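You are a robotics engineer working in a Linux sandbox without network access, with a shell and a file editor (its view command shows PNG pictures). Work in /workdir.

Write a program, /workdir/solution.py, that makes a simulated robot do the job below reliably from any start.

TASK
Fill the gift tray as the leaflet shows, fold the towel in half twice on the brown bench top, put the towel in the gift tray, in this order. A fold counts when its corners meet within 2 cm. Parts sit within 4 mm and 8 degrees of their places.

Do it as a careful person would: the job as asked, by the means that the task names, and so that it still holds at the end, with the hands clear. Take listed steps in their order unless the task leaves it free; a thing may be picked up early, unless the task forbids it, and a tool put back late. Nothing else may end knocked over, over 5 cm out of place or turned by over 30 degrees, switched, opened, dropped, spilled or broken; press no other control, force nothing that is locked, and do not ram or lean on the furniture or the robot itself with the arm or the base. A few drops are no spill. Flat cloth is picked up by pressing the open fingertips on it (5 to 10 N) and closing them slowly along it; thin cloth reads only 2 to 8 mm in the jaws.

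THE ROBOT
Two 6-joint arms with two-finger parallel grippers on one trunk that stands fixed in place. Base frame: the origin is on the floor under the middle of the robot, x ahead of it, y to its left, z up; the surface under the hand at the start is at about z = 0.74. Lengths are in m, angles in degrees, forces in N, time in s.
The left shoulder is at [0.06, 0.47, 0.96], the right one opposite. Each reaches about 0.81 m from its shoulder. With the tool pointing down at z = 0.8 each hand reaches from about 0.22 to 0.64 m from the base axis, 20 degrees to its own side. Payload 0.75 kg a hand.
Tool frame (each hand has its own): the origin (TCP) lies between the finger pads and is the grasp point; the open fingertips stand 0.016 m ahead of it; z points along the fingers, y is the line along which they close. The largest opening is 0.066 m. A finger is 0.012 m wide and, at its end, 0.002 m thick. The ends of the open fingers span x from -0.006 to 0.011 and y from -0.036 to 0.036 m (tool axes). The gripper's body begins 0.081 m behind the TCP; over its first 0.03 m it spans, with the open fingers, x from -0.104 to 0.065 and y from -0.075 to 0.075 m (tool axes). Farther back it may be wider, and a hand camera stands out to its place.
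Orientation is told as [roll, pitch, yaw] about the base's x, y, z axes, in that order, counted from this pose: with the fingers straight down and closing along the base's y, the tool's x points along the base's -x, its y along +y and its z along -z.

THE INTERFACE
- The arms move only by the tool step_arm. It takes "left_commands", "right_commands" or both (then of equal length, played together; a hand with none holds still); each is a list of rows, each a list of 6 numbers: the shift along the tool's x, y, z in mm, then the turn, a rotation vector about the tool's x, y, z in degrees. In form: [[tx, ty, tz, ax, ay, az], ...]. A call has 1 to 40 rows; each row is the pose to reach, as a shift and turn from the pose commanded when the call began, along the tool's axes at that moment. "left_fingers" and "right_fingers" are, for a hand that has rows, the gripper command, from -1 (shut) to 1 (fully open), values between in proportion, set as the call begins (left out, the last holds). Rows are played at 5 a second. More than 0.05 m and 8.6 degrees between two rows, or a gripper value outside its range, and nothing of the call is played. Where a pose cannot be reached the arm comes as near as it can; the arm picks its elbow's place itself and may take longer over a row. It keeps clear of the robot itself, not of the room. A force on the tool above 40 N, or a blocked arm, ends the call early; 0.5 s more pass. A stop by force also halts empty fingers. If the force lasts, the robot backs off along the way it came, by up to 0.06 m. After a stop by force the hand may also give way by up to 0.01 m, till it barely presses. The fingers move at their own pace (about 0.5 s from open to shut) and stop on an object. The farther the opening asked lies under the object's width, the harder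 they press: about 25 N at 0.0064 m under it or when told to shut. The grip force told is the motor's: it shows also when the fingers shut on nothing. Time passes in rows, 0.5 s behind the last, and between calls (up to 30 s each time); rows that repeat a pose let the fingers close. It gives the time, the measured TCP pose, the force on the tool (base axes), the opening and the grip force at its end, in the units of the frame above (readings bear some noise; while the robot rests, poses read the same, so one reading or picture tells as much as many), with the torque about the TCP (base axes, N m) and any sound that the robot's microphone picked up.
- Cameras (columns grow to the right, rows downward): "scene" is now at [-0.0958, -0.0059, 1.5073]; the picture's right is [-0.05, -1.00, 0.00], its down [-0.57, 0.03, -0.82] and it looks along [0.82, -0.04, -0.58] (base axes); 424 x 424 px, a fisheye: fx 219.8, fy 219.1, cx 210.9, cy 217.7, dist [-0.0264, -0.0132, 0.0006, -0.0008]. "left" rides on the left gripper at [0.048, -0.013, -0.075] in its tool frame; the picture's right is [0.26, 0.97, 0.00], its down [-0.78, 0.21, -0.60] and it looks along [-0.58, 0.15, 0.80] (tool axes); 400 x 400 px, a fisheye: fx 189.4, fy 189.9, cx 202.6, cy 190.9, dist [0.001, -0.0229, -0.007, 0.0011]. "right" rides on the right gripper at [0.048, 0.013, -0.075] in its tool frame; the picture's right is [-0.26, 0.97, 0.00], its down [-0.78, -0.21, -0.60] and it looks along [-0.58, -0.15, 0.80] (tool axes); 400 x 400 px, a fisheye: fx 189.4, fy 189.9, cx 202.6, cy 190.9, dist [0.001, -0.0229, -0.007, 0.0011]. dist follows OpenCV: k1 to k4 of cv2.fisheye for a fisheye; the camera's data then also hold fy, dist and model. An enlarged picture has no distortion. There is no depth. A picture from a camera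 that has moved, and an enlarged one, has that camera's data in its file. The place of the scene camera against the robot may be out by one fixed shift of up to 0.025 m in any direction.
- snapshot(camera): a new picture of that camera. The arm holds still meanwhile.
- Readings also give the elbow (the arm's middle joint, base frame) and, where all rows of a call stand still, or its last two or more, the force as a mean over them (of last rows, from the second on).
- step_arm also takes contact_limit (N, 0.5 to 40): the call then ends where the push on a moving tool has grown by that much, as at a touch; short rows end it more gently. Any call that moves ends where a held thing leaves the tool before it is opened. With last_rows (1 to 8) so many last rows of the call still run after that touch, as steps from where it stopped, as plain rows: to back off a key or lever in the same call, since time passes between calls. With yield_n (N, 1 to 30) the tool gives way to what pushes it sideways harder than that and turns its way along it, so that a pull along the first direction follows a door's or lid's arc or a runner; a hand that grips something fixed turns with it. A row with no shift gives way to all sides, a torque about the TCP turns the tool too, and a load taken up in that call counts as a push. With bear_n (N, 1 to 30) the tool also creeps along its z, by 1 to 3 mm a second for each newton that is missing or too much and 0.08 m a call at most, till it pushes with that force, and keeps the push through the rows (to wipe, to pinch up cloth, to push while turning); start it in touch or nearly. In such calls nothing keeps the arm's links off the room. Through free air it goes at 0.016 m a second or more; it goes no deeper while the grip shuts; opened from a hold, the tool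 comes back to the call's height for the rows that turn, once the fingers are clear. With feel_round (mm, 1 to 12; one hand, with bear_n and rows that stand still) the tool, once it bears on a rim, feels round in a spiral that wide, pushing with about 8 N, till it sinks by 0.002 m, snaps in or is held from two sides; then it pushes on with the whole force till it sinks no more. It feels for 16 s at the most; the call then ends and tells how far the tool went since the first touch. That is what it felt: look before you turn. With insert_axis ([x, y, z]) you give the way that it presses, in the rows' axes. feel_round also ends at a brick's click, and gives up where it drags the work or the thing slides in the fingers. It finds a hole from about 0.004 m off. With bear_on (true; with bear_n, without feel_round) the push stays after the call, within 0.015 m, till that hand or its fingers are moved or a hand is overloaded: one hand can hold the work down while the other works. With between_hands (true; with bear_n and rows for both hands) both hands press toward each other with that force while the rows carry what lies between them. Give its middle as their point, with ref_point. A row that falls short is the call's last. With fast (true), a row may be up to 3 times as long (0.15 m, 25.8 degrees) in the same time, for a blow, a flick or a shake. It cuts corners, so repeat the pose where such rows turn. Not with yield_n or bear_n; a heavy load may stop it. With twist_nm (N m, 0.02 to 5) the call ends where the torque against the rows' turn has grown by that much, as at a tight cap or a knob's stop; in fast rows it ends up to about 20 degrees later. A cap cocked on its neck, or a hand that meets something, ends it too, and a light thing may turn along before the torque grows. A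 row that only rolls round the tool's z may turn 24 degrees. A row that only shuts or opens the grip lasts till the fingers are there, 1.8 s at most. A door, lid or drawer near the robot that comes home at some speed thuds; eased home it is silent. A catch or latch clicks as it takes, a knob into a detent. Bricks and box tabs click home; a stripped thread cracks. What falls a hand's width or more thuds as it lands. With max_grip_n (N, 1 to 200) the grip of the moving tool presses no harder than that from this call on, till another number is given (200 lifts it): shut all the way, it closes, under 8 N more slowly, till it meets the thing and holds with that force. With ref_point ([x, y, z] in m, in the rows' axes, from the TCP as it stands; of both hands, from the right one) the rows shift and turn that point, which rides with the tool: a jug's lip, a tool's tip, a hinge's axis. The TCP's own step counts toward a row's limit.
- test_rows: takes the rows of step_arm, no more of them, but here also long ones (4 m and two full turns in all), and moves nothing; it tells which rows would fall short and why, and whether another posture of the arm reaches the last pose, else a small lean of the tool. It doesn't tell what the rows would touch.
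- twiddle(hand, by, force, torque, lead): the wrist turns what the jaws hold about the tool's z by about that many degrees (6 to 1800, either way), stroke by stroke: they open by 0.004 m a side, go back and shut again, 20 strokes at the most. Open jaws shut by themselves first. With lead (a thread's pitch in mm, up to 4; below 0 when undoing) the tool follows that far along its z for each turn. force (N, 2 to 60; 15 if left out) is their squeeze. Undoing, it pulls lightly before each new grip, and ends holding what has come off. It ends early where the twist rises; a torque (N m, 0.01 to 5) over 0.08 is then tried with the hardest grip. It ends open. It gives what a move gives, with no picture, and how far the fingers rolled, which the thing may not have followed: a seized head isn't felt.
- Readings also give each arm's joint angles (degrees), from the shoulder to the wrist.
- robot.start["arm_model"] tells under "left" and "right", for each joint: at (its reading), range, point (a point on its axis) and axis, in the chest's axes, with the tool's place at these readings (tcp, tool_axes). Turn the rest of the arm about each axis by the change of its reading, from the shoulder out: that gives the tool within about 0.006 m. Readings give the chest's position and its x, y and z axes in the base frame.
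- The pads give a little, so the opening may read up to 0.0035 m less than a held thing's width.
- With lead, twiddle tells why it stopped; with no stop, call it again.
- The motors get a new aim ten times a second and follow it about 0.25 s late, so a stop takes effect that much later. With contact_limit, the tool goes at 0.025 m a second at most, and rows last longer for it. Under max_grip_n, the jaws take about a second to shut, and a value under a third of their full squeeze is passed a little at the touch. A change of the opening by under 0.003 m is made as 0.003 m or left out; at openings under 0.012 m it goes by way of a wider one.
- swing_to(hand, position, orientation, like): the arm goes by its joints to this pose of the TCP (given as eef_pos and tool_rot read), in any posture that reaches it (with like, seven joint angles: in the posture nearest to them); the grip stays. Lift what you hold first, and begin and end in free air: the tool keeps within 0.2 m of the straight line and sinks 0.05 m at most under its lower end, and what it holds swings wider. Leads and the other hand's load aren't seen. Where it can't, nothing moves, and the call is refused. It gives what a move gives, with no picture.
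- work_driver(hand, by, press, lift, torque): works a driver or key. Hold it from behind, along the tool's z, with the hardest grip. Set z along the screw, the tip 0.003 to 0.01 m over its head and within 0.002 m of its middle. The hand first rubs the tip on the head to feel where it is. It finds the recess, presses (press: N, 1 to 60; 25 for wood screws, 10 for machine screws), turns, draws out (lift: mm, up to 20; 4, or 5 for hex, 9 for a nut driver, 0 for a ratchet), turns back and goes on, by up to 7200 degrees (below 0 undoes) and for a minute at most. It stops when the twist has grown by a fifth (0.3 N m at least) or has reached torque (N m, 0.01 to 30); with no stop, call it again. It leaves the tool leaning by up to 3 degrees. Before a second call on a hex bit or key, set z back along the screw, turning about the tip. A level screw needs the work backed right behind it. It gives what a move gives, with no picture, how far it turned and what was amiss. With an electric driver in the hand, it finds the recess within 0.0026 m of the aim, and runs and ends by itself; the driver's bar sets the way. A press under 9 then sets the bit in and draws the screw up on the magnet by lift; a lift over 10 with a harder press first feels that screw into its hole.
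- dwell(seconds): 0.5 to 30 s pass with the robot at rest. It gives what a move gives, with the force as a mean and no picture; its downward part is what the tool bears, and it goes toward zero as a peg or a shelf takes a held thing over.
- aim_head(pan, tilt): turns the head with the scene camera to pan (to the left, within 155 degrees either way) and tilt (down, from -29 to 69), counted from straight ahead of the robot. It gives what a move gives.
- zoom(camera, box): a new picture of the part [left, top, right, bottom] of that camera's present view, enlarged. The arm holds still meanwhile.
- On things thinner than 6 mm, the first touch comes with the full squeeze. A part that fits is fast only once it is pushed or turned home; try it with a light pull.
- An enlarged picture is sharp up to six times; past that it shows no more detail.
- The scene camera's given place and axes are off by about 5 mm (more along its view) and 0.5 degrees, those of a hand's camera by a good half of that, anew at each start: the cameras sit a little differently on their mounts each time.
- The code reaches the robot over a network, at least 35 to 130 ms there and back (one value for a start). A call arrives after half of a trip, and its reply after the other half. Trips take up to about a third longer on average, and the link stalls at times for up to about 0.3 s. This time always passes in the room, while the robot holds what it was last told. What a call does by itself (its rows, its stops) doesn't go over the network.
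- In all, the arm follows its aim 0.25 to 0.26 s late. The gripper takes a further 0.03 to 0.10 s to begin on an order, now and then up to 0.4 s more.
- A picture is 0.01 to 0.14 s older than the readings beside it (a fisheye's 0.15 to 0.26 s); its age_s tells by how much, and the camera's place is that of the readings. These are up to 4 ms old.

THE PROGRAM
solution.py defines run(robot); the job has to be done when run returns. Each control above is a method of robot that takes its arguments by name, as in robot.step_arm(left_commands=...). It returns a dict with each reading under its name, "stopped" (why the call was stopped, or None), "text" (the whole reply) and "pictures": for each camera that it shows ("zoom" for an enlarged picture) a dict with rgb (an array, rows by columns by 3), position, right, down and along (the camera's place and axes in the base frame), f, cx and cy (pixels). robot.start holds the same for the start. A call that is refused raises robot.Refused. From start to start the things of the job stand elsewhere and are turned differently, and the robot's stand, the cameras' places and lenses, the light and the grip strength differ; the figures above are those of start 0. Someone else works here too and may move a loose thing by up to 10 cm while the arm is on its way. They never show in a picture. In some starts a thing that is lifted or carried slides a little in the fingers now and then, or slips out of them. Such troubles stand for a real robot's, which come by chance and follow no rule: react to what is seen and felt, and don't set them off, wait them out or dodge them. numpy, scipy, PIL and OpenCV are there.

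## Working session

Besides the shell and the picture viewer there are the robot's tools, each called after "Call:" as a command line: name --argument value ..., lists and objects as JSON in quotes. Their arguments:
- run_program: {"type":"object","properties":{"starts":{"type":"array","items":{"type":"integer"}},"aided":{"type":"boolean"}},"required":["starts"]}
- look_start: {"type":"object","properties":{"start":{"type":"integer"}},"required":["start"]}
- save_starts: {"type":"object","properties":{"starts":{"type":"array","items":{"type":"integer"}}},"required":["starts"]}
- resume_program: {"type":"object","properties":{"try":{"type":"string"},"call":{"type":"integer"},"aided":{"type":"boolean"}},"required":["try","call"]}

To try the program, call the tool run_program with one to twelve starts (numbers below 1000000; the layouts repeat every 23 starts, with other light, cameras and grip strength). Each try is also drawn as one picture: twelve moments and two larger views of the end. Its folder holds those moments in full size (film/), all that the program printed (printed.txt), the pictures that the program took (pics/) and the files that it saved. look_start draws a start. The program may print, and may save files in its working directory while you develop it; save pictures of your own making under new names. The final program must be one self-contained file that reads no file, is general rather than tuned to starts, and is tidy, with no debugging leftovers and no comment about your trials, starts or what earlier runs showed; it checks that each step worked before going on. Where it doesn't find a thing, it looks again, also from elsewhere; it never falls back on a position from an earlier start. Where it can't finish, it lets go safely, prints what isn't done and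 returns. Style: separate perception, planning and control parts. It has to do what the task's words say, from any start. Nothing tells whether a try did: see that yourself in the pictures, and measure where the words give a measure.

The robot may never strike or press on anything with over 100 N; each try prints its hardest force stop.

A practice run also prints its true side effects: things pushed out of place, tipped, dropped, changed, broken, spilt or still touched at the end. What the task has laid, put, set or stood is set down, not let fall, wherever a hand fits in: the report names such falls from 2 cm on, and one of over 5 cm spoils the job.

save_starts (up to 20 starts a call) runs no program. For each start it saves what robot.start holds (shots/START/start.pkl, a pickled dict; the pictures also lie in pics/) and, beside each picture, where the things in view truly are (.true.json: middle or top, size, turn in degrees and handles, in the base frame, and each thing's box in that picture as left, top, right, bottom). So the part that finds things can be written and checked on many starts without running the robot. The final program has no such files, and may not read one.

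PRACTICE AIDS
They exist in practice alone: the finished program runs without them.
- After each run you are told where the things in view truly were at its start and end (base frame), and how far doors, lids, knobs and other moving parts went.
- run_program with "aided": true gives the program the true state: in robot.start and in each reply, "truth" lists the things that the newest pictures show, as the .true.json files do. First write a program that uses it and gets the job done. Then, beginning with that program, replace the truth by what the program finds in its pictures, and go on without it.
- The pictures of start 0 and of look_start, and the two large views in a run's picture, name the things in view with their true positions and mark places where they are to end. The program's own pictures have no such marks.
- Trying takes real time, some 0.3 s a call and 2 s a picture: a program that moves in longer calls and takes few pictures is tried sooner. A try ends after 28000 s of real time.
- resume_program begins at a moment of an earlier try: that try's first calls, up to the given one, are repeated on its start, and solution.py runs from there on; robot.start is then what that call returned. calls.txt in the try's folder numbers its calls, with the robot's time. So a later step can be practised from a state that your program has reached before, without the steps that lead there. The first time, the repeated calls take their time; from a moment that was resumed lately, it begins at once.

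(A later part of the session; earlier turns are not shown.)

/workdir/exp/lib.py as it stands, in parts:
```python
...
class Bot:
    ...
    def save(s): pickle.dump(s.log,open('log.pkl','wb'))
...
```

```bash
cd /workdir; wc -l src/*; cat src/75_folding.py
```

```text
    15 src/00_head.py
   127 src/10_geometry.py
   405 src/20_models.py
   365 src/30_perception.py
    72 src/35_calibration.py
   230 src/37_cloth.py
   325 src/50_planning.py
   405 src/55_cloth_plans.py
   195 src/60_control.py
   149 src/62_cloth_hands.py
   211 src/65_looking.py
   321 src/70_filling.py
   316 src/75_folding.py
    21 src/90_run.py
     4 src/98_resume.py
   150 src/99_dev.py
  3311 total


# ======================================================================================
# The job: folding the towel and laying it in the tray
# ======================================================================================

def found(corner):
    if corner is None:
        raise Setback("the towel's corner is not where it should be")
    return corner


class Folding:
    """Folds the towel in half twice and lays it in the tray."""

    def __init__(self, place):
        self.place, self.room, self.arms, self.eyes = place, place.room, place.arms, place.eyes
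        self.hands = ClothHands(place)
        self.folds, self.turns, self.yaw, self.delivered = 0, 0, 0.0, False
        self.lower_corner, self.overshoot = None, 0.0

    def outline(self, around=None, height=0.004):
        """The towel's outline in a close view of these points, or of wherever it is."""
        if around is None:
            around = self.eyes.find_towel().points
        bounds = box_corners(np.min(around, axis=0) - [0.05, 0.05, 0.0],
                             np.max(around, axis=0) + [0.05, 0.05, 0.02])
        outline = Outline(self.eyes.close_up("scene", bounds), height)
        check_towel()
        return outline

    def hem_at(self, site):
        """The short edge that lies about at a site, or None."""
        around = apply(site, box_corners([-0.04, -0.17, 0.0], [0.15, 0.17, 0.0]))
        hems = [hem for hem in self.outline(around).hems()
                if np.linalg.norm(hem.middle - site[:3, 3]) < 0.12
                and abs(wrap(hem.facing - yaw_of(site))) < 0.6]
        note("hem", [(h.start[:2] * 1000, h.end[:2] * 1000, round(h.length, 3), round(np.degrees(h.facing))) for h in hems])
        return hems[0] if hems else None

    def outline_near(self, camera, point, height=0.004):
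        view = (self.eyes.close_up(camera, point + 0.1 * circle(4)) if camera == "scene"
                else self.eyes.glance(camera))
        check_towel()
        return Outline(view, height, point)

    def corner_near(self, camera, point, inward, doubt):
        """The corner of one layer that a camera sees within `doubt` of a point, or None."""
        corners = self.outline_near(camera, point).corners()
        note("corner", camera, point[:2] * 1000, round(np.degrees(inward)), [(c.point[:2] * 1000, round(np.degrees(c.inward)), round(np.degrees(c.skew))) for c in corners])
        return min((corner for corner in corners if np.linalg.norm(corner.point - point) < doubt
                    and abs(wrap(corner.inward - inward)) < 0.8),
                   key=lambda corner: np.linalg.norm(corner.point - point), default=None)

    def stack_near(self, camera, point, inward, height):
        """The place of a corner of several layers that a camera sees near a point, or None."""
        outline = self.outline_near(camera, point, height)
        corner = outline.stacked_corner(point, inward, 0.028)
        corner = outline.stacked_corner(point, inward, 0.045) if corner is None else corner
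        note("corner stack", camera, point[:2] * 1000, corner if corner is None else corner[:2] * 1000)
        return corner

    def approach(self, hand, point, inward, height=0.07, doubt=0.03):
        """Brings a hand over the corner of one layer that lies about at a point. Returns that corner."""
        for shift in ([0.0, 0.0, 0.0], [-0.025, 0.025, 0.0], [-0.01, -0.03, 0.0], [0.03, 0.0, 0.0]):
            hold = ONE_LAYER.hold(point + about_z(inward) @ shift, inward)
            if self.hands.reaches({hand: hold}):
                self.hands.hover(hand, hold, ONE_LAYER.opening, height)
                corner = self.corner_near(hand, point, inward, doubt)
                if corner is not None:
                    return corner
        raise Setback(f"the {hand} hand does not find the towel's corner")

    def nip(self, hand, point, inward):
        """Takes the corner of one layer that lies about at a point."""
        self.hands.take(hand, ONE_LAYER, self.approach(hand, point, inward).point, inward)

    def nip_square(self, hand, square):
        """Takes the hand's corner of the square's left side. Returns the hold on it."""
        pinch, (index, inward) = SIDE_PINCHES[hand], TAKEN[hand]
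        point, inward = square.corners[index], square.yaw + inward
        self.hands.hover(hand, pinch.hold(point, inward), pinch.opening, 0.07)
        return self.hands.take(hand, pinch, found(self.stack_near(hand, point, inward, 0.008)), inward)

    def take_hem(self, outline):
        """Takes a short edge by both its corners."""
        hems = outline.hems(whole=False)
        note("hems", [(h.start[:2] * 1000, h.end[:2] * 1000, round(h.length, 3), round(np.degrees(h.facing))) for h in hems])
        if not hems:
            raise Setback("no short edge of the towel lies open")
        plan = plan_drag(self.room, hems[0])
        if plan is None:
            raise Setback("the hands cannot take the towel's short edge between them")
        drag, dragged = plan
        self.nip("left", hems[0].start, hems[0].facing - np.pi / 4)
        self.hands.carry([{"left": drag}], 0.012)
        for attempt in itertools.count():
            try:
                corner = self.approach("right", dragged.end, dragged.facing + np.pi / 4, 0.13, 0.1)
                return self.nip("right", corner.point, corner.inward)
            except Setback:
                if attempt or self.hands.holds("right"):
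                    raise
                self.place.back_off("right")

    def hang(self, site):
        """Lifts the towel by its short edge till it hangs free over the site."""
        start = levelled(Hem(*map(self.hands.tips, HANDS)).site)
        change = difference(site, start)
        keys = [hem_holds(nudged(start, share * change + [0, aside, 0, 0, 0, 0]), 0.0, height)
                for share, aside, height in ((0.0, 0.03, 0.12), (0.25, 0.05, 0.25), (0.6, 0.04, 0.38))]
        self.hands.carry([*keys, hem_holds(site, *HANGING)], 0.018)

    def sight_hem(self, hem):
        """The short edge on the bench as the hands' cameras see it, or None if it is tucked under."""
        ends = {"left": hem.start, "right": hem.end}
        for hand, end in ends.items():
            corner = self.corner_near(hand, end, hem.facing - SIDE[hand] * np.pi / 4, 0.025)
            ends[hand] = end if corner is None else corner.point
        return Hem(*ends.values())

    def lay_half(self, site):
        """Lays the lower half of the towel on the bench. Returns its short edge."""
        aim = site @ LAYING_LEAD
        self.hang(aim)
        for attempt in range(3):
            self.hands.carry([hem_holds(aim, *key) for key in LAYING])
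            landed = self.hem_at(site)
            cost = np.inf if landed is None else site_cost(self.room, landed.site)
            note("site", site[:2, 3] * 1000, np.degrees(yaw_of(site)), "cost", cost, site_cost(self.room, site))
            if cost < site_cost(self.room, site) + 1.5 * 2 ** attempt:
                return landed
            before = aim
            if landed is not None:
                aim = nudged(aim, 0.8 * difference(site, landed.site))
            self.hands.carry([*(hem_holds(before, *key) for key in LIFTING), hem_holds(aim, *HANGING)])
        raise Setback("the towel's lower edge does not come to lie where it can be folded")

    def fold_once(self, outline):
        """Lays half of the towel down and brings the other short edge onto its short edge."""
        site = plan_site(self.room)
        self.take_hem(outline)
        hem = self.lay_half(site)
        self.hands.carry([landing_holds(hem, *key) for key in RETURNING[:2]])
        hem = self.sight_hem(hem)
        self.hands.carry([landing_holds(hem, *key) for key in RETURNING[2:]], 0.012)
        stat(self, "land1", hem.facing)
        self.hands.let_go(landing_holds(hem, *RETURNING[-1]))
        self.folds, self.yaw = 1, hem.facing

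    def turn(self, square, goal):
        """Slides the square to a pose under the fingertips of both hands, pressing harder each time."""
        def holds(share, lift):
            return {hand: hold.moved((self.hands.level[hand] + lift) * UP) for hand, hold
                    in turning_holds(square.pose, goal, share).items()}

        height = max(0.0, 0.007 - 0.003 * self.turns)
        for hand, hold in holds(0.0, height).items():
            self.hands.hover(hand, hold, 0.012, 0.05)
            self.arms.sink(hand, self.hands.pose(hand, hold), (0.025, 0.01, 0.0))
        self.hands.sweep([holds(share, height) for share in (0.25, 0.5, 0.75, 1.0)], 0.008)
        self.turns, self.yaw = self.turns + 1, yaw_of(goal)
        self.hands.sweep([holds(1.0, lift) for lift in (0.03, 0.07)], 0.012)

    def sight_side(self, square):
        """Moves the square's right corners to where the hands' cameras see them; tells if both do."""
        seen = {index: self.stack_near(hand, square.corners[index], square.yaw + inward, 0.007)
                for hand, (index, inward) in MET.items()}
        for index, point in seen.items():
            square.corners[index] = square.corners[index] if point is None else point
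        self.lower_corner = seen[1]
        return seen[1] is not None

    def fold_again(self, square):
        """Brings the square's left side over to its right side."""
        taken = {hand: self.nip_square(hand, square) for hand in ("right", "left")}
        stat(self, "nipped", square.yaw)
        span = np.linalg.norm(self.hands.tips("left") - self.hands.tips("right")) + 0.002
        square = square.moved_to(square.pose @ frame([-0.005, 0.012, 0.0]))
        self.hands.carry_stack(taken, [side_holds(square, span, *key) for key in RAISING], TWO_LAYERS)
        square = square.moved_to(square.pose @ frame([0.018, -0.008, 0.0]))
        if not self.sight_side(square):
            square = square.moved_to(square.pose @ frame([0.0, -0.025, 0.0]))
            self.hands.carry([side_holds(square, span, *RAISING[-1])], 0.012)
            self.sight_side(square)
        stat(self, "raised", square.yaw)
        self.hands.carry([side_holds(square, span, *key) for key in LOWERING], 0.012)
        stat(self, "land2", square.yaw)
        landing = side_holds(square, span, *LOWERING[-1])
        self.hands.let_go({"right": landing["right"]})
        self.folds, self.yaw = 2, square.yaw
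        stat(self, "free", square.yaw)
        with contextlib.suppress(Setback):
            self.hands.stroke(*smoothing_strokes(square))
        self.hands.let_go({"left": landing["left"]})

    def sight_packet(self, packet):
        """The packet's loose corners as the right hand is to take them, seen from close by if it gets there.

        The lowest corner is hidden by now, so where it was seen before the fold counts by half.
        """
        corner, lower, self.lower_corner = packet.corners[1], self.lower_corner, None
        aside = heading(packet.yaw + np.pi / 2)
        if scoop_cost(self.room, corner, packet.yaw) < np.inf:
            self.hands.hover("right", FOUR_LAYERS.hold(*scoop_line(corner, packet.yaw)), FULL_OPENING, 0.08)
            corner = found(self.stack_near("right", corner, packet.yaw + np.pi / 4, 0.009))
            if lower is not None:
                self.overshoot = np.clip((lower - corner) @ aside, -0.005, 0.02)
        note("overshoot", self.overshoot)
        return corner + self.overshoot / 2 * aside

    def deliver(self, packet):
        """Takes the packet by its loose corners and pulls it into the tray over an end wall."""
        self.eyes.find_tray()
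        entry = plan_entry(self.room)
        if entry is None:
            raise Setback("the right hand cannot take the towel into the tray")
        note("entry", entry.goal[:2] * 1000, np.degrees(entry.tail))
        corner = self.sight_packet(packet)
        if scoop_cost(self.room, corner, packet.yaw) == np.inf:
            return self.hands.stroke(clearing_holds(packet))
        hold = self.hands.take("right", FOUR_LAYERS, *scoop_line(corner, packet.yaw))
        stat(self, "scooped", packet.yaw)
        taken = np.r_[hold.point[:2], BENCH_Z]
        leaving = [trailing_hold(taken, packet.yaw + TRAILING, *key) for key in LEAVING]
        self.hands.carry_stack({"right": hold}, leaving[:2], FOUR_LAYERS)
        stat(self, "lifted", packet.yaw)
        self.hands.carry(leaving[2:])
        over_bay = self.room.calibration.joints("right", self.hands.pose("right", entry.keys[0]["right"]))
        self.arms.follow({"right": joint_line("right", self.arms.joints("right"), over_bay, 0.015)})
        self.hands.carry(entry.keys[1:2])
        stat(self, "carried", entry.tail - TRAILING)
        self.hands.carry(entry.keys[2:], 0.014)
        stat(self, "land3", entry.tail - TRAILING)
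        self.hands.let_go(entry.keys[-1])
        self.yaw = yaw_of(entry.corner)
        stat(self, "in", self.yaw)
        self.square_up(entry)

    def sight_overhang(self, entry):
        """How far the right hand's camera sees the packet lie from the bay's side, or None."""
        for key in filter(self.hands.reaches, entry.lookouts()):
            self.hands.hover("right", key["right"], 0.012, 0.0)
            view, before = self.eyes.glance("right"), self.room.poses[TRAY]
            check_towel()
            self.eyes.follow_tray(view)
            entry.corner = self.room.poses[TRAY] @ inverse(before) @ entry.corner
            gap = Outline(view, 0.011, apply(entry.corner, [0.06, 0.12, 0.0])).overhang(entry.corner)
            note("  fold ", gap, "true", (1000 * apply(inverse(entry.corner), np.array(DEV["truth"]["towel"]["own_corners"])[DEV.get("order", [0, 1, 2, 3])])).round().astype(int).tolist() if DEV["truth"].get("towel") else "")
            if gap is not None:
                return gap
        return None

    def square_up(self, entry):
        """Evens up the packet's loose corners against the side of the bay."""
        for _ in range(3):
            gap = self.sight_overhang(entry)
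            if gap is None or gap < 0.006:
                return
            keys = entry.squaring_holds(min(gap, 0.05) - 0.003)
            if not self.hands.reaches(*keys):
                return
            self.hands.stroke(keys)

    def run(self):
        persist(self.work, self.recover, 8)

    def work(self):
        """Looks at the towel and takes the step that its shape calls for, till it lies in the tray."""
        for _ in range(10):
            self.place.park(*HANDS)
            outline = self.outline(height=0.004 + 0.005 * self.folds)
            sheet = outline.sheet(self.yaw)
            note("SHAPE", self.folds, round(outline.area, 4), sheet and (sheet.corners[:, :2].ravel() * 1000, sheet.sides * 1000, round(np.degrees(sheet.yaw))))
            if self.folds == 2 and bay_excess(self.room, outline.points) < 0.045:
                stat(self, "end", self.yaw)
                note("bay", bay_excess(self.room, outline.points))
                self.delivered = True
                if outline.is_rumpled():
                    self.folds = 0
                    raise Defeat("the towel has come apart on its way into the tray")
                return
            if self.folds == 2 and sheet and sheet.fits(PACKET):
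                stat(self, "packet", sheet.yaw)
                self.deliver(sheet)
            elif self.folds and sheet and sheet.fits(SQUARE):
                stat(self, "square", sheet.yaw)
                self.folds, goal = 1, plan_square(self.room)
                if goal is None:
                    raise Defeat("the bench has no room for the second fold")
                note("cost", square_cost(self.room, sheet), square_cost(self.room, square_at(goal)), 1000 * difference(sheet.pose, goal))
                if square_cost(self.room, sheet) < square_cost(self.room, square_at(goal)) + 0.8:
                    self.fold_again(sheet)
                else:
                    self.turn(sheet, goal)
            elif self.folds:
                stat(self, "odd", self.yaw)
                raise Setback("the towel does not lie neatly folded")
            else:
                self.fold_once(outline)
        raise Defeat("the towel does not come to lie as it should")

    def recover(self):
        """Lowers what the hands hold to the bench and lets it go."""
        holding = [hand for hand in HANDS if self.hands.holds(hand)]
        if holding:
            with contextlib.suppress(Setback):
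                self.hands.put_down(holding)
        if self.hands.shut:
            self.arms.grip(dict.fromkeys(self.hands.shut, 0.04))
            self.hands.shut.clear()
        self.place.back_off(*HANDS)

    def undone(self):
        steps = ["fold the towel in half", "fold the towel in half again"][self.folds:]
        return steps if self.delivered else [*steps, "put the towel in the gift tray"]
```

View /workdir/runs/106_start177/pics/418_zoom.png

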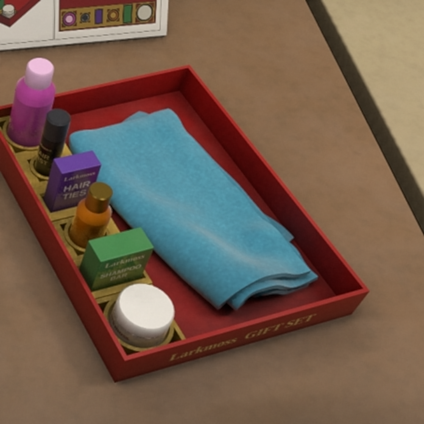

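```bash
cd /workdir; cat src/62_cloth_hands.py; cat src/55_cloth_plans.py
```

```text
class ClothHands:
    """Pinches cloth up, carries it and lets it go."""

    def __init__(self, place):
        self.place, self.room, self.arms = place, place.room, place.arms
        self.level, self.shut = dict.fromkeys(HANDS, 0.0), set()

    def tips(self, hand):
        return tips_of(self.arms.tool(hand))

    def holds(self, hand, pinch=ONE_LAYER):
        return hand in self.shut and self.arms.opening(hand) > pinch.least

    def room_for(self, key):
        return self.place.room_for(*key) if len(key) == 1 else self.room

    def reaches(self, *keys):
        return holds_cost(self.room_for(keys[0]), *keys) < np.inf

    def pose(self, hand, hold):
        pose = plan_hold(self.place.room_for(hand), hand, hold)[0]
        if pose is None:
            raise Setback(f"the {hand} hand does not reach the towel")
        return pose

    def hover(self, hand, hold, opening, height):
        """Brings the open hand over a hold, leaning further if that is too high for it."""
        pose = shifted(self.pose(hand, hold), height * UP)
        if self.room.reach(hand, pose) < 0.05 or body_gap(
                self.place.room_for(hand), hand, self.room.calibration.joints(hand, pose)) < 0.02:
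            pose = self.pose(hand, hold.moved(height * UP))
        self.place.travel(hand, pose, opening)

    def ease_off(self, hand, height, opening):
        """Lifts a hand that has pressed. Pressing leaves its command in doubt, which a swing mends."""
        self.glide({hand: shifted(self.arms.tool(hand), height * UP)}, 0.008, {hand: opening})
        self.arms.swing(hand, self.arms.tool(hand))

    def press(self, hand, hold, pinch):
        """Presses the open fingertips on the cloth and the bench, and notes at what level that is."""
        pose = self.pose(hand, hold)
        aim = shifted(pose, 0.002 * unit((CHAINS[hand].shoulder - hold.point) * [1.0, 1.0, 0.0]))
        outside = -pinch.run_up * hold.inward
        self.arms.sink(hand, shifted(aim, outside), (0.04 + pinch.thickness,))
        for attempt in range(3):
            self.arms.sink(hand, shifted(aim, outside),
                           (0.022 + pinch.thickness, 0.007 + pinch.thickness / 2))
            if pinch.run_up:
                self.arms.sink(hand, aim, (0.002,))
            self.arms.press(hand, pinch.opening, 6.5)
            drift = (self.arms.tool(hand) - pose)[:3, 3] @ hold.inward
            note("  pressed", hand, 1000 * drift, 1000 * (self.tips(hand) - hold.point), "tilt", np.degrees(np.arccos(-pose[2, 2])), "reach", np.degrees(self.room.reach(hand, pose)))
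            if abs(drift) < 0.006 or attempt == 2:
                break
            self.ease_off(hand, 0.03, pinch.opening)
            aim = shifted(aim, -0.8 * drift * hold.inward)
        self.level[hand] = float(np.clip((self.arms.tool(hand) - pose)[2, 3], -0.005, 0.001))

    def scoop(self, hand, holds, pinch):
        """Slides the pressing fingers from the first of a pinch's stages through the others."""
        axes = self.arms.tool(hand)[:3, :3]
        poses = [on_tips(hold.point, rotation((hold.slant - holds[0].slant) * heading(hold.ridge)) @ axes)
                 for hold in holds]
        for (before, pose), (_, opening, _) in zip(itertools.pairwise(poses), pinch.stages[1:]):
            with contextlib.suppress(Slip):
                self.arms.press(hand, opening, pinch.force, self.arms.tool(hand) @ inverse(before) @ pose)

    def take(self, hand, pinch, corner, inward):
        """Pinches up a corner and returns the hold on it; unless all its layers came, it lets go."""
        holds = [pinch.hold(corner, inward, stage) for stage in range(len(pinch.stages))]
        self.press(hand, holds[0], pinch)
        self.scoop(hand, holds, pinch)
        self.shut.add(hand)
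        self.arms.press(hand, 0.0, 6.5, max_grip_n=40)
        note("  pinched", hand, self.arms.opening(hand))
        self.ease_off(hand, 0.014, 0.0)
        taken = dataclasses.replace(holds[0], point=self.tips(hand), slant=0.0)
        if not self.holds(hand, pinch):
            self.let_go({hand: taken})
            raise Setback(f"the {hand} hand did not get hold of the towel")
        return taken

    def sweep(self, keys, step=0.015):
        """Takes the hands through their holds. Returns the rows of joint angles that they passed."""
        tools = {hand: self.arms.tool(hand) for hand in keys[0]}
        paths = plan_sweep(self.room_for(keys[0]), tools, keys, step)
        if paths is None:
            raise Setback("the hands cannot take the towel that way")
        self.arms.follow(paths)
        note("  at", [(round(np.degrees(min(map(CHAINS[h].margin, paths[h])))), self.arms.opening(h), (1000 * (self.tips(h) - [0, 0, BENCH_Z])).round().astype(int).tolist()) for h in paths])
        return paths

    def carry(self, keys, step=0.015):
        self.sweep(keys, step)
        if not all(map(self.holds, keys[0])):
            raise Setback("the towel slipped from the fingers")

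    def carry_stack(self, taken, keys, pinch):
        """Carries layers through the keys; if one is lost, the rest go back to where they were taken."""
        paths = self.sweep(keys, 0.012)
        if not self.holds("right", pinch) or not all(map(self.holds, taken)):
            self.arms.follow({hand: path[::-1] for hand, path in paths.items()})
            self.let_go(taken)
            raise Setback("a layer of the towel slipped from the fingers")

    def glide(self, poses, step, openings=None):
        """Takes the hands straight to tool poses, or as near as they reach."""
        self.arms.follow({hand: [CHAINS[hand].limited(self.room.calibration.joints(hand, each))
                                 for each in pose_line(self.arms.tool(hand), pose, step)]
                          for hand, pose in poses.items()}, openings)

    def let_go(self, key):
        """Opens the hands by steps, their inner fingers staying put, so that the corners fall outward."""
        def pose(hand, hold):
            planned = plan_hold(self.place.room_for(hand), hand, hold)[0]
            return on_tips(hold.point, self.arms.tool(hand)[:3, :3]) if planned is None else planned

        shut = {hand: self.arms.opening(hand) for hand in key}
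        for opening in RELEASE_OPENINGS:
            opened = {hand: hold.opened(opening - shut[hand]) for hand, hold in key.items()}
            self.glide({hand: pose(hand, hold) for hand, hold in opened.items()}, 0.004,
                       dict.fromkeys(key, opening))
            self.shut -= set(key)
        rising = [{hand: hold.moved(lift * UP) for hand, hold in opened.items()} for lift in (0.025, 0.09)]
        if self.reaches(*rising):
            self.sweep(rising, 0.012)
        else:
            self.glide({hand: pose(hand, hold) for hand, hold in rising[-1].items()}, 0.012)

    def stroke(self, *strokes):
        """Draws the nearly shut fingers of the right hand through the first stroke that it reaches."""
        keys = next((keys for keys in strokes if self.reaches(*keys)), None)
        if keys is None:
            raise Setback("the right hand cannot stroke the towel where it lies")
        self.hover("right", keys[0]["right"], 0.012, 0.0)
        self.sweep(keys[1:3], 0.008)
        self.sweep(keys[3:], 0.007)

    def put_down(self, hands):
        """Lowers the hands to the bench, where they can take the corners up again."""
        key = {}
        for hand in hands:
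            x, y, _ = self.tips(hand)
            x, y = max(x, self.room.bench_edge + 0.05), max(y, -0.02) if hand == "left" else y
            yaw = bearing(self.arms.tool(hand)[:3, 1]) - np.pi / 2
            key[hand] = Hold(np.array([x, y, BENCH_Z + 0.03]), yaw)
        self.sweep([key])


# ======================================================================================
# Planning: holding and carrying cloth
# ======================================================================================

FINGERTIPS = np.array([[0.010, 0.0, 0.016], [-0.004, 0.0, 0.018]])


@dataclass
class Hold:
    """Where the fingertips are, and the bearing of the ridge of cloth between them.

    The inner finger is on the ridge's left, and is the higher one if the fingers `slant`.
    To get within reach the tool may lean on top of that; if `strict`, only along the ridge.
    With `flip` the hand is turned half round.
    """
    point: np.ndarray
    ridge: float
    slant: float = 0.0
    strict: bool = False
    flip: bool = False

    @property
    def inward(self):
        return heading(self.ridge + np.pi / 2)

    def moved(self, shift):
        return dataclasses.replace(self, point=self.point + shift)

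    def opened(self, width):
        """The hold once the jaws have opened by `width` while the inner finger stayed put."""
        return self.moved(-width / 2 * self.inward)


@dataclass
class Pinch:
    """A way to take a corner with one finger inside it and one outside.

    Each stage gives how far inside the corner the outer finger is, the opening, and how much
    higher the inner finger stands. The hand comes down at the first stage, after a `run_up` under
    layers that overhang. In the others the outer finger rolls a stack up against the inner one,
    which pins it with `force`. Jaws that shut to less than `least` do not have all the layers.
    """
    stages: tuple
    thickness: float = 0.0
    least: float = 0.0012
    run_up: float = 0.0
    flip: bool = False
    force: float = 4.5

    @property
    def opening(self):
        return self.stages[0][1]

    def hold(self, corner, inward, stage=0):
        depth, opening, rise = self.stages[stage]
        slant = np.arcsin(rise / opening)
        return Hold(corner + (depth + opening / 2 * np.cos(slant)) * heading(inward) + rise / 2 * UP,
                    inward - np.pi / 2, slant, True, self.flip)

    def cost(self, room, hand, corner, inward):
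        """The mean cost of the first and the last stage."""
        return holds_cost(room, *({hand: self.hold(corner, inward, stage)} for stage in (0, -1))) / 2


ONE_LAYER = Pinch(((-0.012, 0.046, 0.0032),))
CREASE = Pinch(((-0.014, 0.054, 0.0038),), thickness=0.006, flip=True)
TWO_LAYERS = Pinch(((-0.016, 0.062, 0.007), (0.003, 0.043, 0.005), (0.018, 0.028, 0.005),
                    (0.030, 0.016, 0.005)), thickness=0.006, least=0.0037, flip=True, force=5.5)
FOUR_LAYERS = Pinch(((0.0, 0.066, 0.027), (0.0, 0.066, 0.0135), (0.016, 0.050, 0.0105),
                     (0.030, 0.036, 0.0105), (0.045, 0.022, 0.0105)), least=0.0072, run_up=0.018)
RELEASE_OPENINGS = (0.018, 0.033)


def tips_of(tool):
    """The point under the middle of the fingertips, level with their lowest end."""
    tips = apply(tool, FINGERTIPS)
    return np.r_[tips[:, :2].mean(0), tips[:, 2].min()]


def on_tips(point, axes):
    return frame(point - tips_of(frame(axes=axes)), axes)


def body_gap(room, hand, joints):
    """The gap of an arm that holds cloth; the robot wants extra room over its own stand."""
    tool = room.calibration.tool(hand, joints)
    x, _, z = apply(tool, HAND_BODY).T
    return min(room.arm_gap(hand, joints, HAND_BODY), np.maximum(x - 0.185, z - 0.83).min(),
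               room.thing_gap(apply(tool, FINGER_ENDS), [TRAY]))


def plan_hold(room, hand, hold):
    """The least strained tool pose for a hold, and its cost, which is inf if there is none."""
    radial = bearing(hold.point - CHAINS[hand].shoulder)
    height = hold.point[2] - BENCH_Z
    ridge = hold.ridge + np.pi * hold.flip - radial
    slanting = rotation(hold.slant * heading(hold.ridge))
    best = None, np.inf
    for swerve in [ridge] if hold.strict else np.radians([0, 30, -30, 60, -60, 90]):
        extra = 0.0 if hold.strict else 0.05 * swerve ** 2
        if best[1] < extra + 0.25:
            break
        options = []
        for lean in np.radians(np.arange(-45, 47 + 35 * ramp(height, 0.04, 0.11), 3.0)):
            pose = on_tips(hold.point, slanting @ tool_axes(radial + swerve, lean, ridge - swerve))
            joints = room.calibration.joints(hand, pose)
            reach = CHAINS[hand].margin(joints)
            if reach > 0.03:
                options.append((extra + 0.2 * lean ** 2 + 4 * max(0.0, 0.35 - reach) ** 2
                                + 30 * max(0.0, 0.1 - reach), pose, joints))
        for cost, pose, joints in sorted(options, key=lambda option: option[0]):
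            if cost < best[1]:
                gap = body_gap(room, hand, joints)
                cost += 60 * max(0.0, 0.022 - gap) if gap > 0.005 else np.inf
                best = min(best, (pose, cost), key=lambda option: option[1])
    return best


def released(key):
    return {hand: hold.opened(RELEASE_OPENINGS[-1]) for hand, hold in key.items()}


def holds_cost(room, *keys):
    """The summed cost of keys, each with a hold for one hand or both; inf if a wrist must unwind."""
    total, rolls = 0.0, {}
    for hand, hold in itertools.chain(*(key.items() for key in keys)):
        pose, cost = plan_hold(room, hand, hold)
        if pose is None:
            return np.inf
        roll = room.calibration.joints(hand, pose)[5]
        if abs(roll - rolls.get(hand, roll)) > np.pi:
            return np.inf
        total, rolls[hand] = total + cost, roll
    return total


def plan_sweep(room, tools, keys, step):
    """For each hand, rows of joint angles from its tool pose through its holds, or None.

    The hands pass their holds at the same moments. Between two holds a tool goes straight,
    unless that is out of reach; then the arm goes by its joints.
    """
    ways = {hand: [tools[hand], *(plan_hold(room, hand, key[hand])[0] for key in keys)]
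            for hand in keys[0]}
    if any(pose is None for way in ways.values() for pose in way):
        return None
    moves = np.array([[difference(b, a) for a, b in itertools.pairwise(way)] for way in ways.values()])
    marks = np.r_[0.0, np.cumsum((np.linalg.norm(moves[..., :3], axis=2) + 1e-6
                                  + 0.15 * np.linalg.norm(moves[..., 3:], axis=2)).max(0))]
    stations = np.interp(eased(int(marks[-1] / step) + 2) * marks[-1], marks, np.arange(len(marks)))
    paths = {hand: [] for hand in ways}
    for (hand, way), index in itertools.product(ways.items(), range(len(keys))):
        shares = stations[(stations > index) & (stations <= index + 1)] - index
        change = difference(way[index + 1], way[index])
        start, end = (room.calibration.joints(hand, pose) for pose in way[index:index + 2])
        rows = [room.calibration.joints(hand, nudged(way[index], share * change)) for share in shares]
        if (min(map(CHAINS[hand].margin, [end, *rows])) < 0.02
                or np.abs(np.diff([start, *rows, end], axis=0)).max() > 0.5):
            rows = [start + share * (end - start) for share in shares]
        paths[hand] += rows
    return paths


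# ======================================================================================
# Planning: the two folds and the way into the tray
# ======================================================================================

HEM_SPREAD = 0.110

# The first fold, as (ahead, height) of the hands from where the lower short edge is laid:
# the towel hangs, that edge is dragged till it trails, half of the towel is laid down, and
# the other half is brought back over it.
HANGING = (-0.09, 0.505)
LAYING = ((-0.07, 0.465), (0.0, 0.458), (0.07, 0.45), (0.16, 0.345), (0.26, 0.229))
LIFTING = ((0.16, 0.345), (0.06, 0.46))
LAYING_LEAD = frame([-0.005, -0.028, 0.0], about_z(0.07))
RETURNING = ((0.17, 0.195), (0.10, 0.12), (0.05, 0.06), (0.025, 0.02))

# Each hand lands this far ahead and to the left of that. The second fold pushes the inner
# layer out at both its ends alike if the first lays that layer a little to the right.
LANDING = {"left": (0.0065, -0.022), "right": (-0.005, 0.002)}

# The second fold, as (aside, height, turn, slant) from the square's right side.
RAISING = ((0.185, 0.05, -35, 0), (0.16, 0.08, -18, 10), (0.125, 0.095, 0, 25))
LOWERING = ((0.087, 0.082, 15, 35), (0.056, 0.055, 30, 35), (0.035, 0.026, 40, 30))
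SIDE_INSET, SIDE_SPAN = 0.0175, 0.2

# How the square's near right corner gives way, at the most, as the second fold is made.
CREEP = frame([0.0, -0.025, 0.0], about_z(np.radians(8)))

# For each hand, the square's corners that it takes and lands on, and the bearings into them.
TAKEN = {"right": (0, -np.pi / 4), "left": (3, -3 * np.pi / 4)}
MET = {"right": (1, np.pi / 4), "left": (2, 3 * np.pi / 4)}
SIDE_PINCHES = {"right": TWO_LAYERS, "left": CREASE}

# The packet is scooped up across its loose corners and trails from there, askew of its long
# sides. It is pulled in over the tray's end wall, as (short of the goal, height, slant).
LOWEST_CORNER, GRIP_INSET = np.array([[0.002, 0.014, 0.0], [0.052, 0.049, 0.0]])
SCOOPING, TRAILING = np.radians([39.0, 14.0])
CARRYING_HEIGHT = 0.39
LEAVING = ((0.005, 0.05, 25), (0.03, 0.14, 25), (0.05, 0.28, 15), (0.03, CARRYING_HEIGHT, 0))
BAY_HALF = np.array([0.088, 0.156])
ENTERING = ((0.30, CARRYING_HEIGHT, -20), (0.30, 0.26, -35), (0.29, 0.225, -35), (0.25, 0.21, -35),
            (0.19, 0.185, -30), (0.12, 0.135, -20), (0.06, 0.085, -10), (-0.005, 0.05, 0),
            (0.0, 0.015, 5))


def hem_holds(site, ahead, height):
    """Both hands at the corners of a short edge, `ahead` of a site along its x."""
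    return {hand: Hold(apply(site, [ahead, SIDE[hand] * HEM_SPREAD, height]),
                       yaw_of(site) - np.pi / 2 - SIDE[hand] * np.pi / 4) for hand in HANDS}


def landing_holds(hem, ahead, height):
    """Each hand `ahead` of its corner of a short edge that lies on the bench."""
    return {hand: dataclasses.replace(hold, point=corner + about_z(hem.facing) @ [
        ahead + LANDING[hand][0], LANDING[hand][1], height])
            for (hand, hold), corner in zip(hem_holds(hem.site, ahead, height).items(), (hem.start, hem.end))}


def side_holds(square, span, aside, height, turn, slant):
    """Both hands, `span` apart, on the square's left side, which is `aside` of its right side."""
    side = square.right_side
    yaw, turn = yaw_of(side), np.radians(turn)
    return {"right": Hold(apply(side, [SIDE_INSET, aside - 0.008, height]), yaw - turn, np.radians(slant)),
            "left": Hold(apply(side, [SIDE_INSET + span, aside, height]), yaw + turn)}


def stroke_holds(origin, start, end, turn):
    """The holds that draw the right hand's fingertips between two points, given in a frame."""
    start, end = apply(origin, start), apply(origin, end)
    slope = 0.007 * unit(end - start)
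    return [{"right": Hold(point, yaw_of(origin) + np.radians(turn))}
            for point in (start - slope + 0.052 * UP, start - slope + 0.022 * UP, start,
                          end, end + slope + 0.022 * UP, end + slope + 0.072 * UP)]


def smoothing_strokes(square):
    """Strokes that smooth the top layer toward its corner after the second fold, the best first."""
    return [stroke_holds(square.right_side, [along + 0.013, aside + 0.002, 0.015], [along, aside, 0.015], -65)
            for along, aside in ((0.038, 0.026), (0.031, 0.038), (0.027, 0.05))]


def clearing_holds(packet):
    """The stroke that slides the packet's near end away from what stands on its right."""
    return stroke_holds(packet.right_side, [0.07, 0.065, 0.011], [0.07, 0.11, 0.011], -65)


def turning_holds(start, goal, share):
    """Both hands on the square's diagonal, when it has gone a share of the way between two poses."""
    change = difference(goal, start)
    pose = nudged(start, share * change)
    reach = 0.075 + 0.002 * share
    return {hand: Hold(apply(pose, [SIDE[hand] * reach, SIDE[hand] * reach, 0.0]),
                       bearing(start[:3, 3] - CHAINS[hand].shoulder) + (share - 0.5) * change[5])
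            for hand in HANDS}


def trailing_hold(point, tail, short, height, slant):
    """The hold on a packet that trails toward the bearing `tail`, `short` of a point."""
    return {"right": Hold(point + short * heading(tail) + height * UP,
                          tail - TRAILING + SCOOPING - np.pi / 2, np.radians(slant))}


def scoop_line(corner, yaw):
    """Where and toward which bearing the fingers take a packet's near right corner."""
    return corner + about_z(yaw) @ LOWEST_CORNER, yaw + SCOOPING


def scoop_cost(room, corner, yaw):
    return FOUR_LAYERS.cost(room, "right", *scoop_line(corner, yaw))


def square_at(pose):
    return Sheet(apply(pose, np.array([[-1, 1, 0], [-1, -1, 0], [1, -1, 0], [1, 1, 0]]) * [*SQUARE, 0] / 2))


def crowding(room, square):
    """The cost of a square's nearness to the things on the bench and to its edge."""
    rim = np.vstack([between(a, b, 9) for a, b in zip(square.corners, np.roll(square.corners, 1, axis=0))])
    return 60 * (max(0.0, 0.03 - room.thing_gap(rim + 0.01 * UP))
                 + max(0.0, room.bench_edge + 0.022 - rim[:, 0].min()))


def site_cost(room, site):
    """The cost of finishing the first fold once the towel's lower edge lies at this site."""
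    return (crowding(room, square_at(site @ frame([SQUARE[0] / 2, 0.0, 0.0])))
            + holds_cost(room, hem_holds(site, *RETURNING[0]), hem_holds(site, *RETURNING[-1]),
                         released(hem_holds(site, *RETURNING[-1]))))


def plan_site(room):
    """Where the towel's lower edge is best laid, given that it may land a little off."""
    def cost(site):
        return (holds_cost(room, hem_holds(site, LAYING[-1][0] - 0.03, LAYING[-1][1]))
                + sum(site_cost(room, shifted(site, [error, error, 0.0])) for error in (0.01, -0.01)) / 2)

    near = max(0.30, room.bench_edge + 0.035)
    return min((frame([near + np.sin(turn) * TOWEL_WIDTH / 2, y, BENCH_Z], about_z(turn))
                for turn in np.radians([20, 12]) for y in (0.06, 0.04, 0.08)), key=cost)


def square_cost(room, square, limit=np.inf):
    """The cost of folding a square where it lies and of taking the packet up; inf from `limit` on."""
    def parts():
        yield crowding(room, square)
        for hand, (index, inward) in TAKEN.items():
            yield 2 * SIDE_PINCHES[hand].cost(room, hand, square.corners[index], square.yaw + inward)
        landing = side_holds(square, SIDE_SPAN, *LOWERING[-1])
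        yield holds_cost(room, landing, released(landing)) / 2
        yield scoop_cost(room, square.corners[1], square.yaw) / 2
        crept = square.right_side @ CREEP
        yield min(scoop_cost(room, crept[:3, 3], yaw_of(crept)) / 2, 1.5)

    total = 0.0
    for part in parts():
        total += part
        if total >= limit:
            return np.inf
    return total


def plan_square(room):
    """The pose in which the square is best folded again, or None."""
    best, least = None, np.inf
    yaws = np.radians([58, 50, 66, 42])
    for yaw, y, x in itertools.product(yaws, (0.04, 0.06, 0.02, 0.08, 0.1), (0.0, 0.02)):
        pose = (frame([x + max(0.275, room.bench_edge + 0.025), y, BENCH_Z], about_z(yaw))
                @ frame([SQUARE[0] / 2, -SQUARE[1] / 2, 0.0]))
        cost = square_cost(room, square_at(pose), least)
        if cost < least:
            best, least = pose, cost
    return best


def plan_drag(room, hem):
    """The hold to which the left hand drags a hem's start, and where its end will lie; or None.

    The flat end of the towel swings round, so that its long edge points away from the rest.
    """
    anchor, best, least = hem.start + 0.25 * heading(hem.facing), None, np.inf
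    for x, y, turn in itertools.product((0.235, 0.265, 0.295), np.arange(-0.08, 0.11, 0.03), (0.0, 0.5)):
        point = np.array([x, y, BENCH_Z])
        way = bearing(point - anchor) + np.pi / 2
        drag = Hold(point + 0.02 * UP, way - np.pi / 4 - turn)
        pose, cost = plan_hold(room, "left", drag)
        cost += 0.3 * np.linalg.norm(point - hem.start) + 0.1 * turn
        if cost < least:
            crowded = room.beside("left", room.calibration.joints("left", pose))
            cost += holds_cost(crowded, *({"right": ONE_LAYER.hold(
                point + 0.23 * heading(way + error) + height * UP, way + error + 0.75 * np.pi)}
                for error, height in ((-0.1, 0.0), (0.1, 0.0), (0.0, 0.1))))
        if cost < least:
            best, least = (drag, Hem(point, point + 0.23 * heading(way))), cost
    return best


@dataclass
class Entry:
    """A way into the tray. The packet's loose corners go to `corner`, a frame in a corner of the bay."""
    corner: np.ndarray

    @property
    def goal(self):
        return apply(self.corner, GRIP_INSET + [0.0, 0.01, 0.0])

    @property
    def tail(self):
        return yaw_of(self.corner) + TRAILING

    @property
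    def keys(self):
        return [trailing_hold(self.goal, self.tail, *key) for key in ENTERING]

    def squaring_holds(self, length):
        """The stroke that draws the top layer toward the bay's side, which stops the layers below."""
        start = [0.045 + length / 4, 0.06 + length, 0.018]
        return stroke_holds(self.corner, start, [0.045, 0.06, 0.018], -51)

    def lookouts(self):
        """Holds from which the right hand's camera may see the packet's fold."""
        yaw = yaw_of(self.corner)
        return [{"right": Hold(apply(self.corner, [0.045, aside, 0.10]), yaw + np.radians(turn))}
                for aside, turn in ((0.06, 0), (0.05, -25), (0.03, -51))]


def bay_excess(room, points):
    """How far the farthest of the points lies outside the tray's empty bay."""
    return float((np.abs(apply(inverse(room.poses[TRAY]), points) - TRAY.BAY)[:, :2] - BAY_HALF).max())


def plan_entry(room):
    """The best way to take the packet into the tray, or None."""
    best, least = None, np.inf
    for end in (-1, 1):
        bay = levelled(room.poses[TRAY] @ frame(TRAY.BAY, about_z(end * np.pi / 2)))
        entry = Entry(bay @ frame([-0.122, -0.083, 0.0]))
        hanging = entry.goal + ENTERING[0][0] * heading(entry.tail) + np.vstack(
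            [0.05 * circle(8) + height * UP for height in (0.07, 0.15, 0.22)])
        cost = 100 * max(0.0, 0.02 - room.gap(hanging, [TRAY, *PARTS])) + holds_cost(room, *entry.keys)
        if cost < least:
            best, least = entry, cost
    return best
```

```bash
cd /workdir; python3 - <<'E'
from PIL import Image
import glob
fs=['385_zoom','389_right','414_right','369_left','367_right','418_zoom']
ims=[Image.open(f'runs/106_start177/pics/{f}.png').convert('RGB').resize((480,480)) for f in fs]
W=Image.new('RGB',(1440,960))
for i,im in enumerate(ims): W.paste(im,((i%3)*480,(i//3)*480))
W.save('view/a.png')
E
tail -50 runs/106_start177/calls.txt | cut -c1-220
```

```text
325 632.5 s dwell
326 632.5 s snapshot
327 633.7 s dwell
328 633.7 s snapshot
329 639.6 s step_arm
330 641.4 s step_arm
331 643.3 s step_arm
332 646.7 s step_arm
333 649.9 s step_arm
334 652.5 s step_arm
335 656.9 s step_arm
336 658.7 s step_arm
337 660.1 s step_arm
338 663.3 s step_arm
339 672.0 s step_arm
340 673.2 s step_arm
341 673.3 s snapshot
342 673.4 s zoom
343 673.6 s zoom
344 682.7 s step_arm
345 684.3 s step_arm
346 685.4 s dwell
347 685.4 s snapshot
348 688.0 s step_arm
349 690.0 s step_arm
350 691.9 s step_arm
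351 693.9 s step_arm
352 695.9 s step_arm
353 697.9 s step_arm
354 699.8 s step_arm
355 701.8 s step_arm
356 703.8 s step_arm
357 706.0 s step_arm
358 707.3 s step_arm
359 708.1 s swing_to
360 712.3 s step_arm
361 717.9 s step_arm
362 723.7 s step_arm
363 727.1 s step_arm
364 735.7 s step_arm
365 738.1 s step_arm
366 740.0 s step_arm
367 741.4 s step_arm
368 744.4 s step_arm
369 748.0 s step_arm
370 749.1 s dwell
371 749.1 s snapshot
372 753.2 s step_arm
373 753.3 s snapshot
374 753.5 s zoom
```

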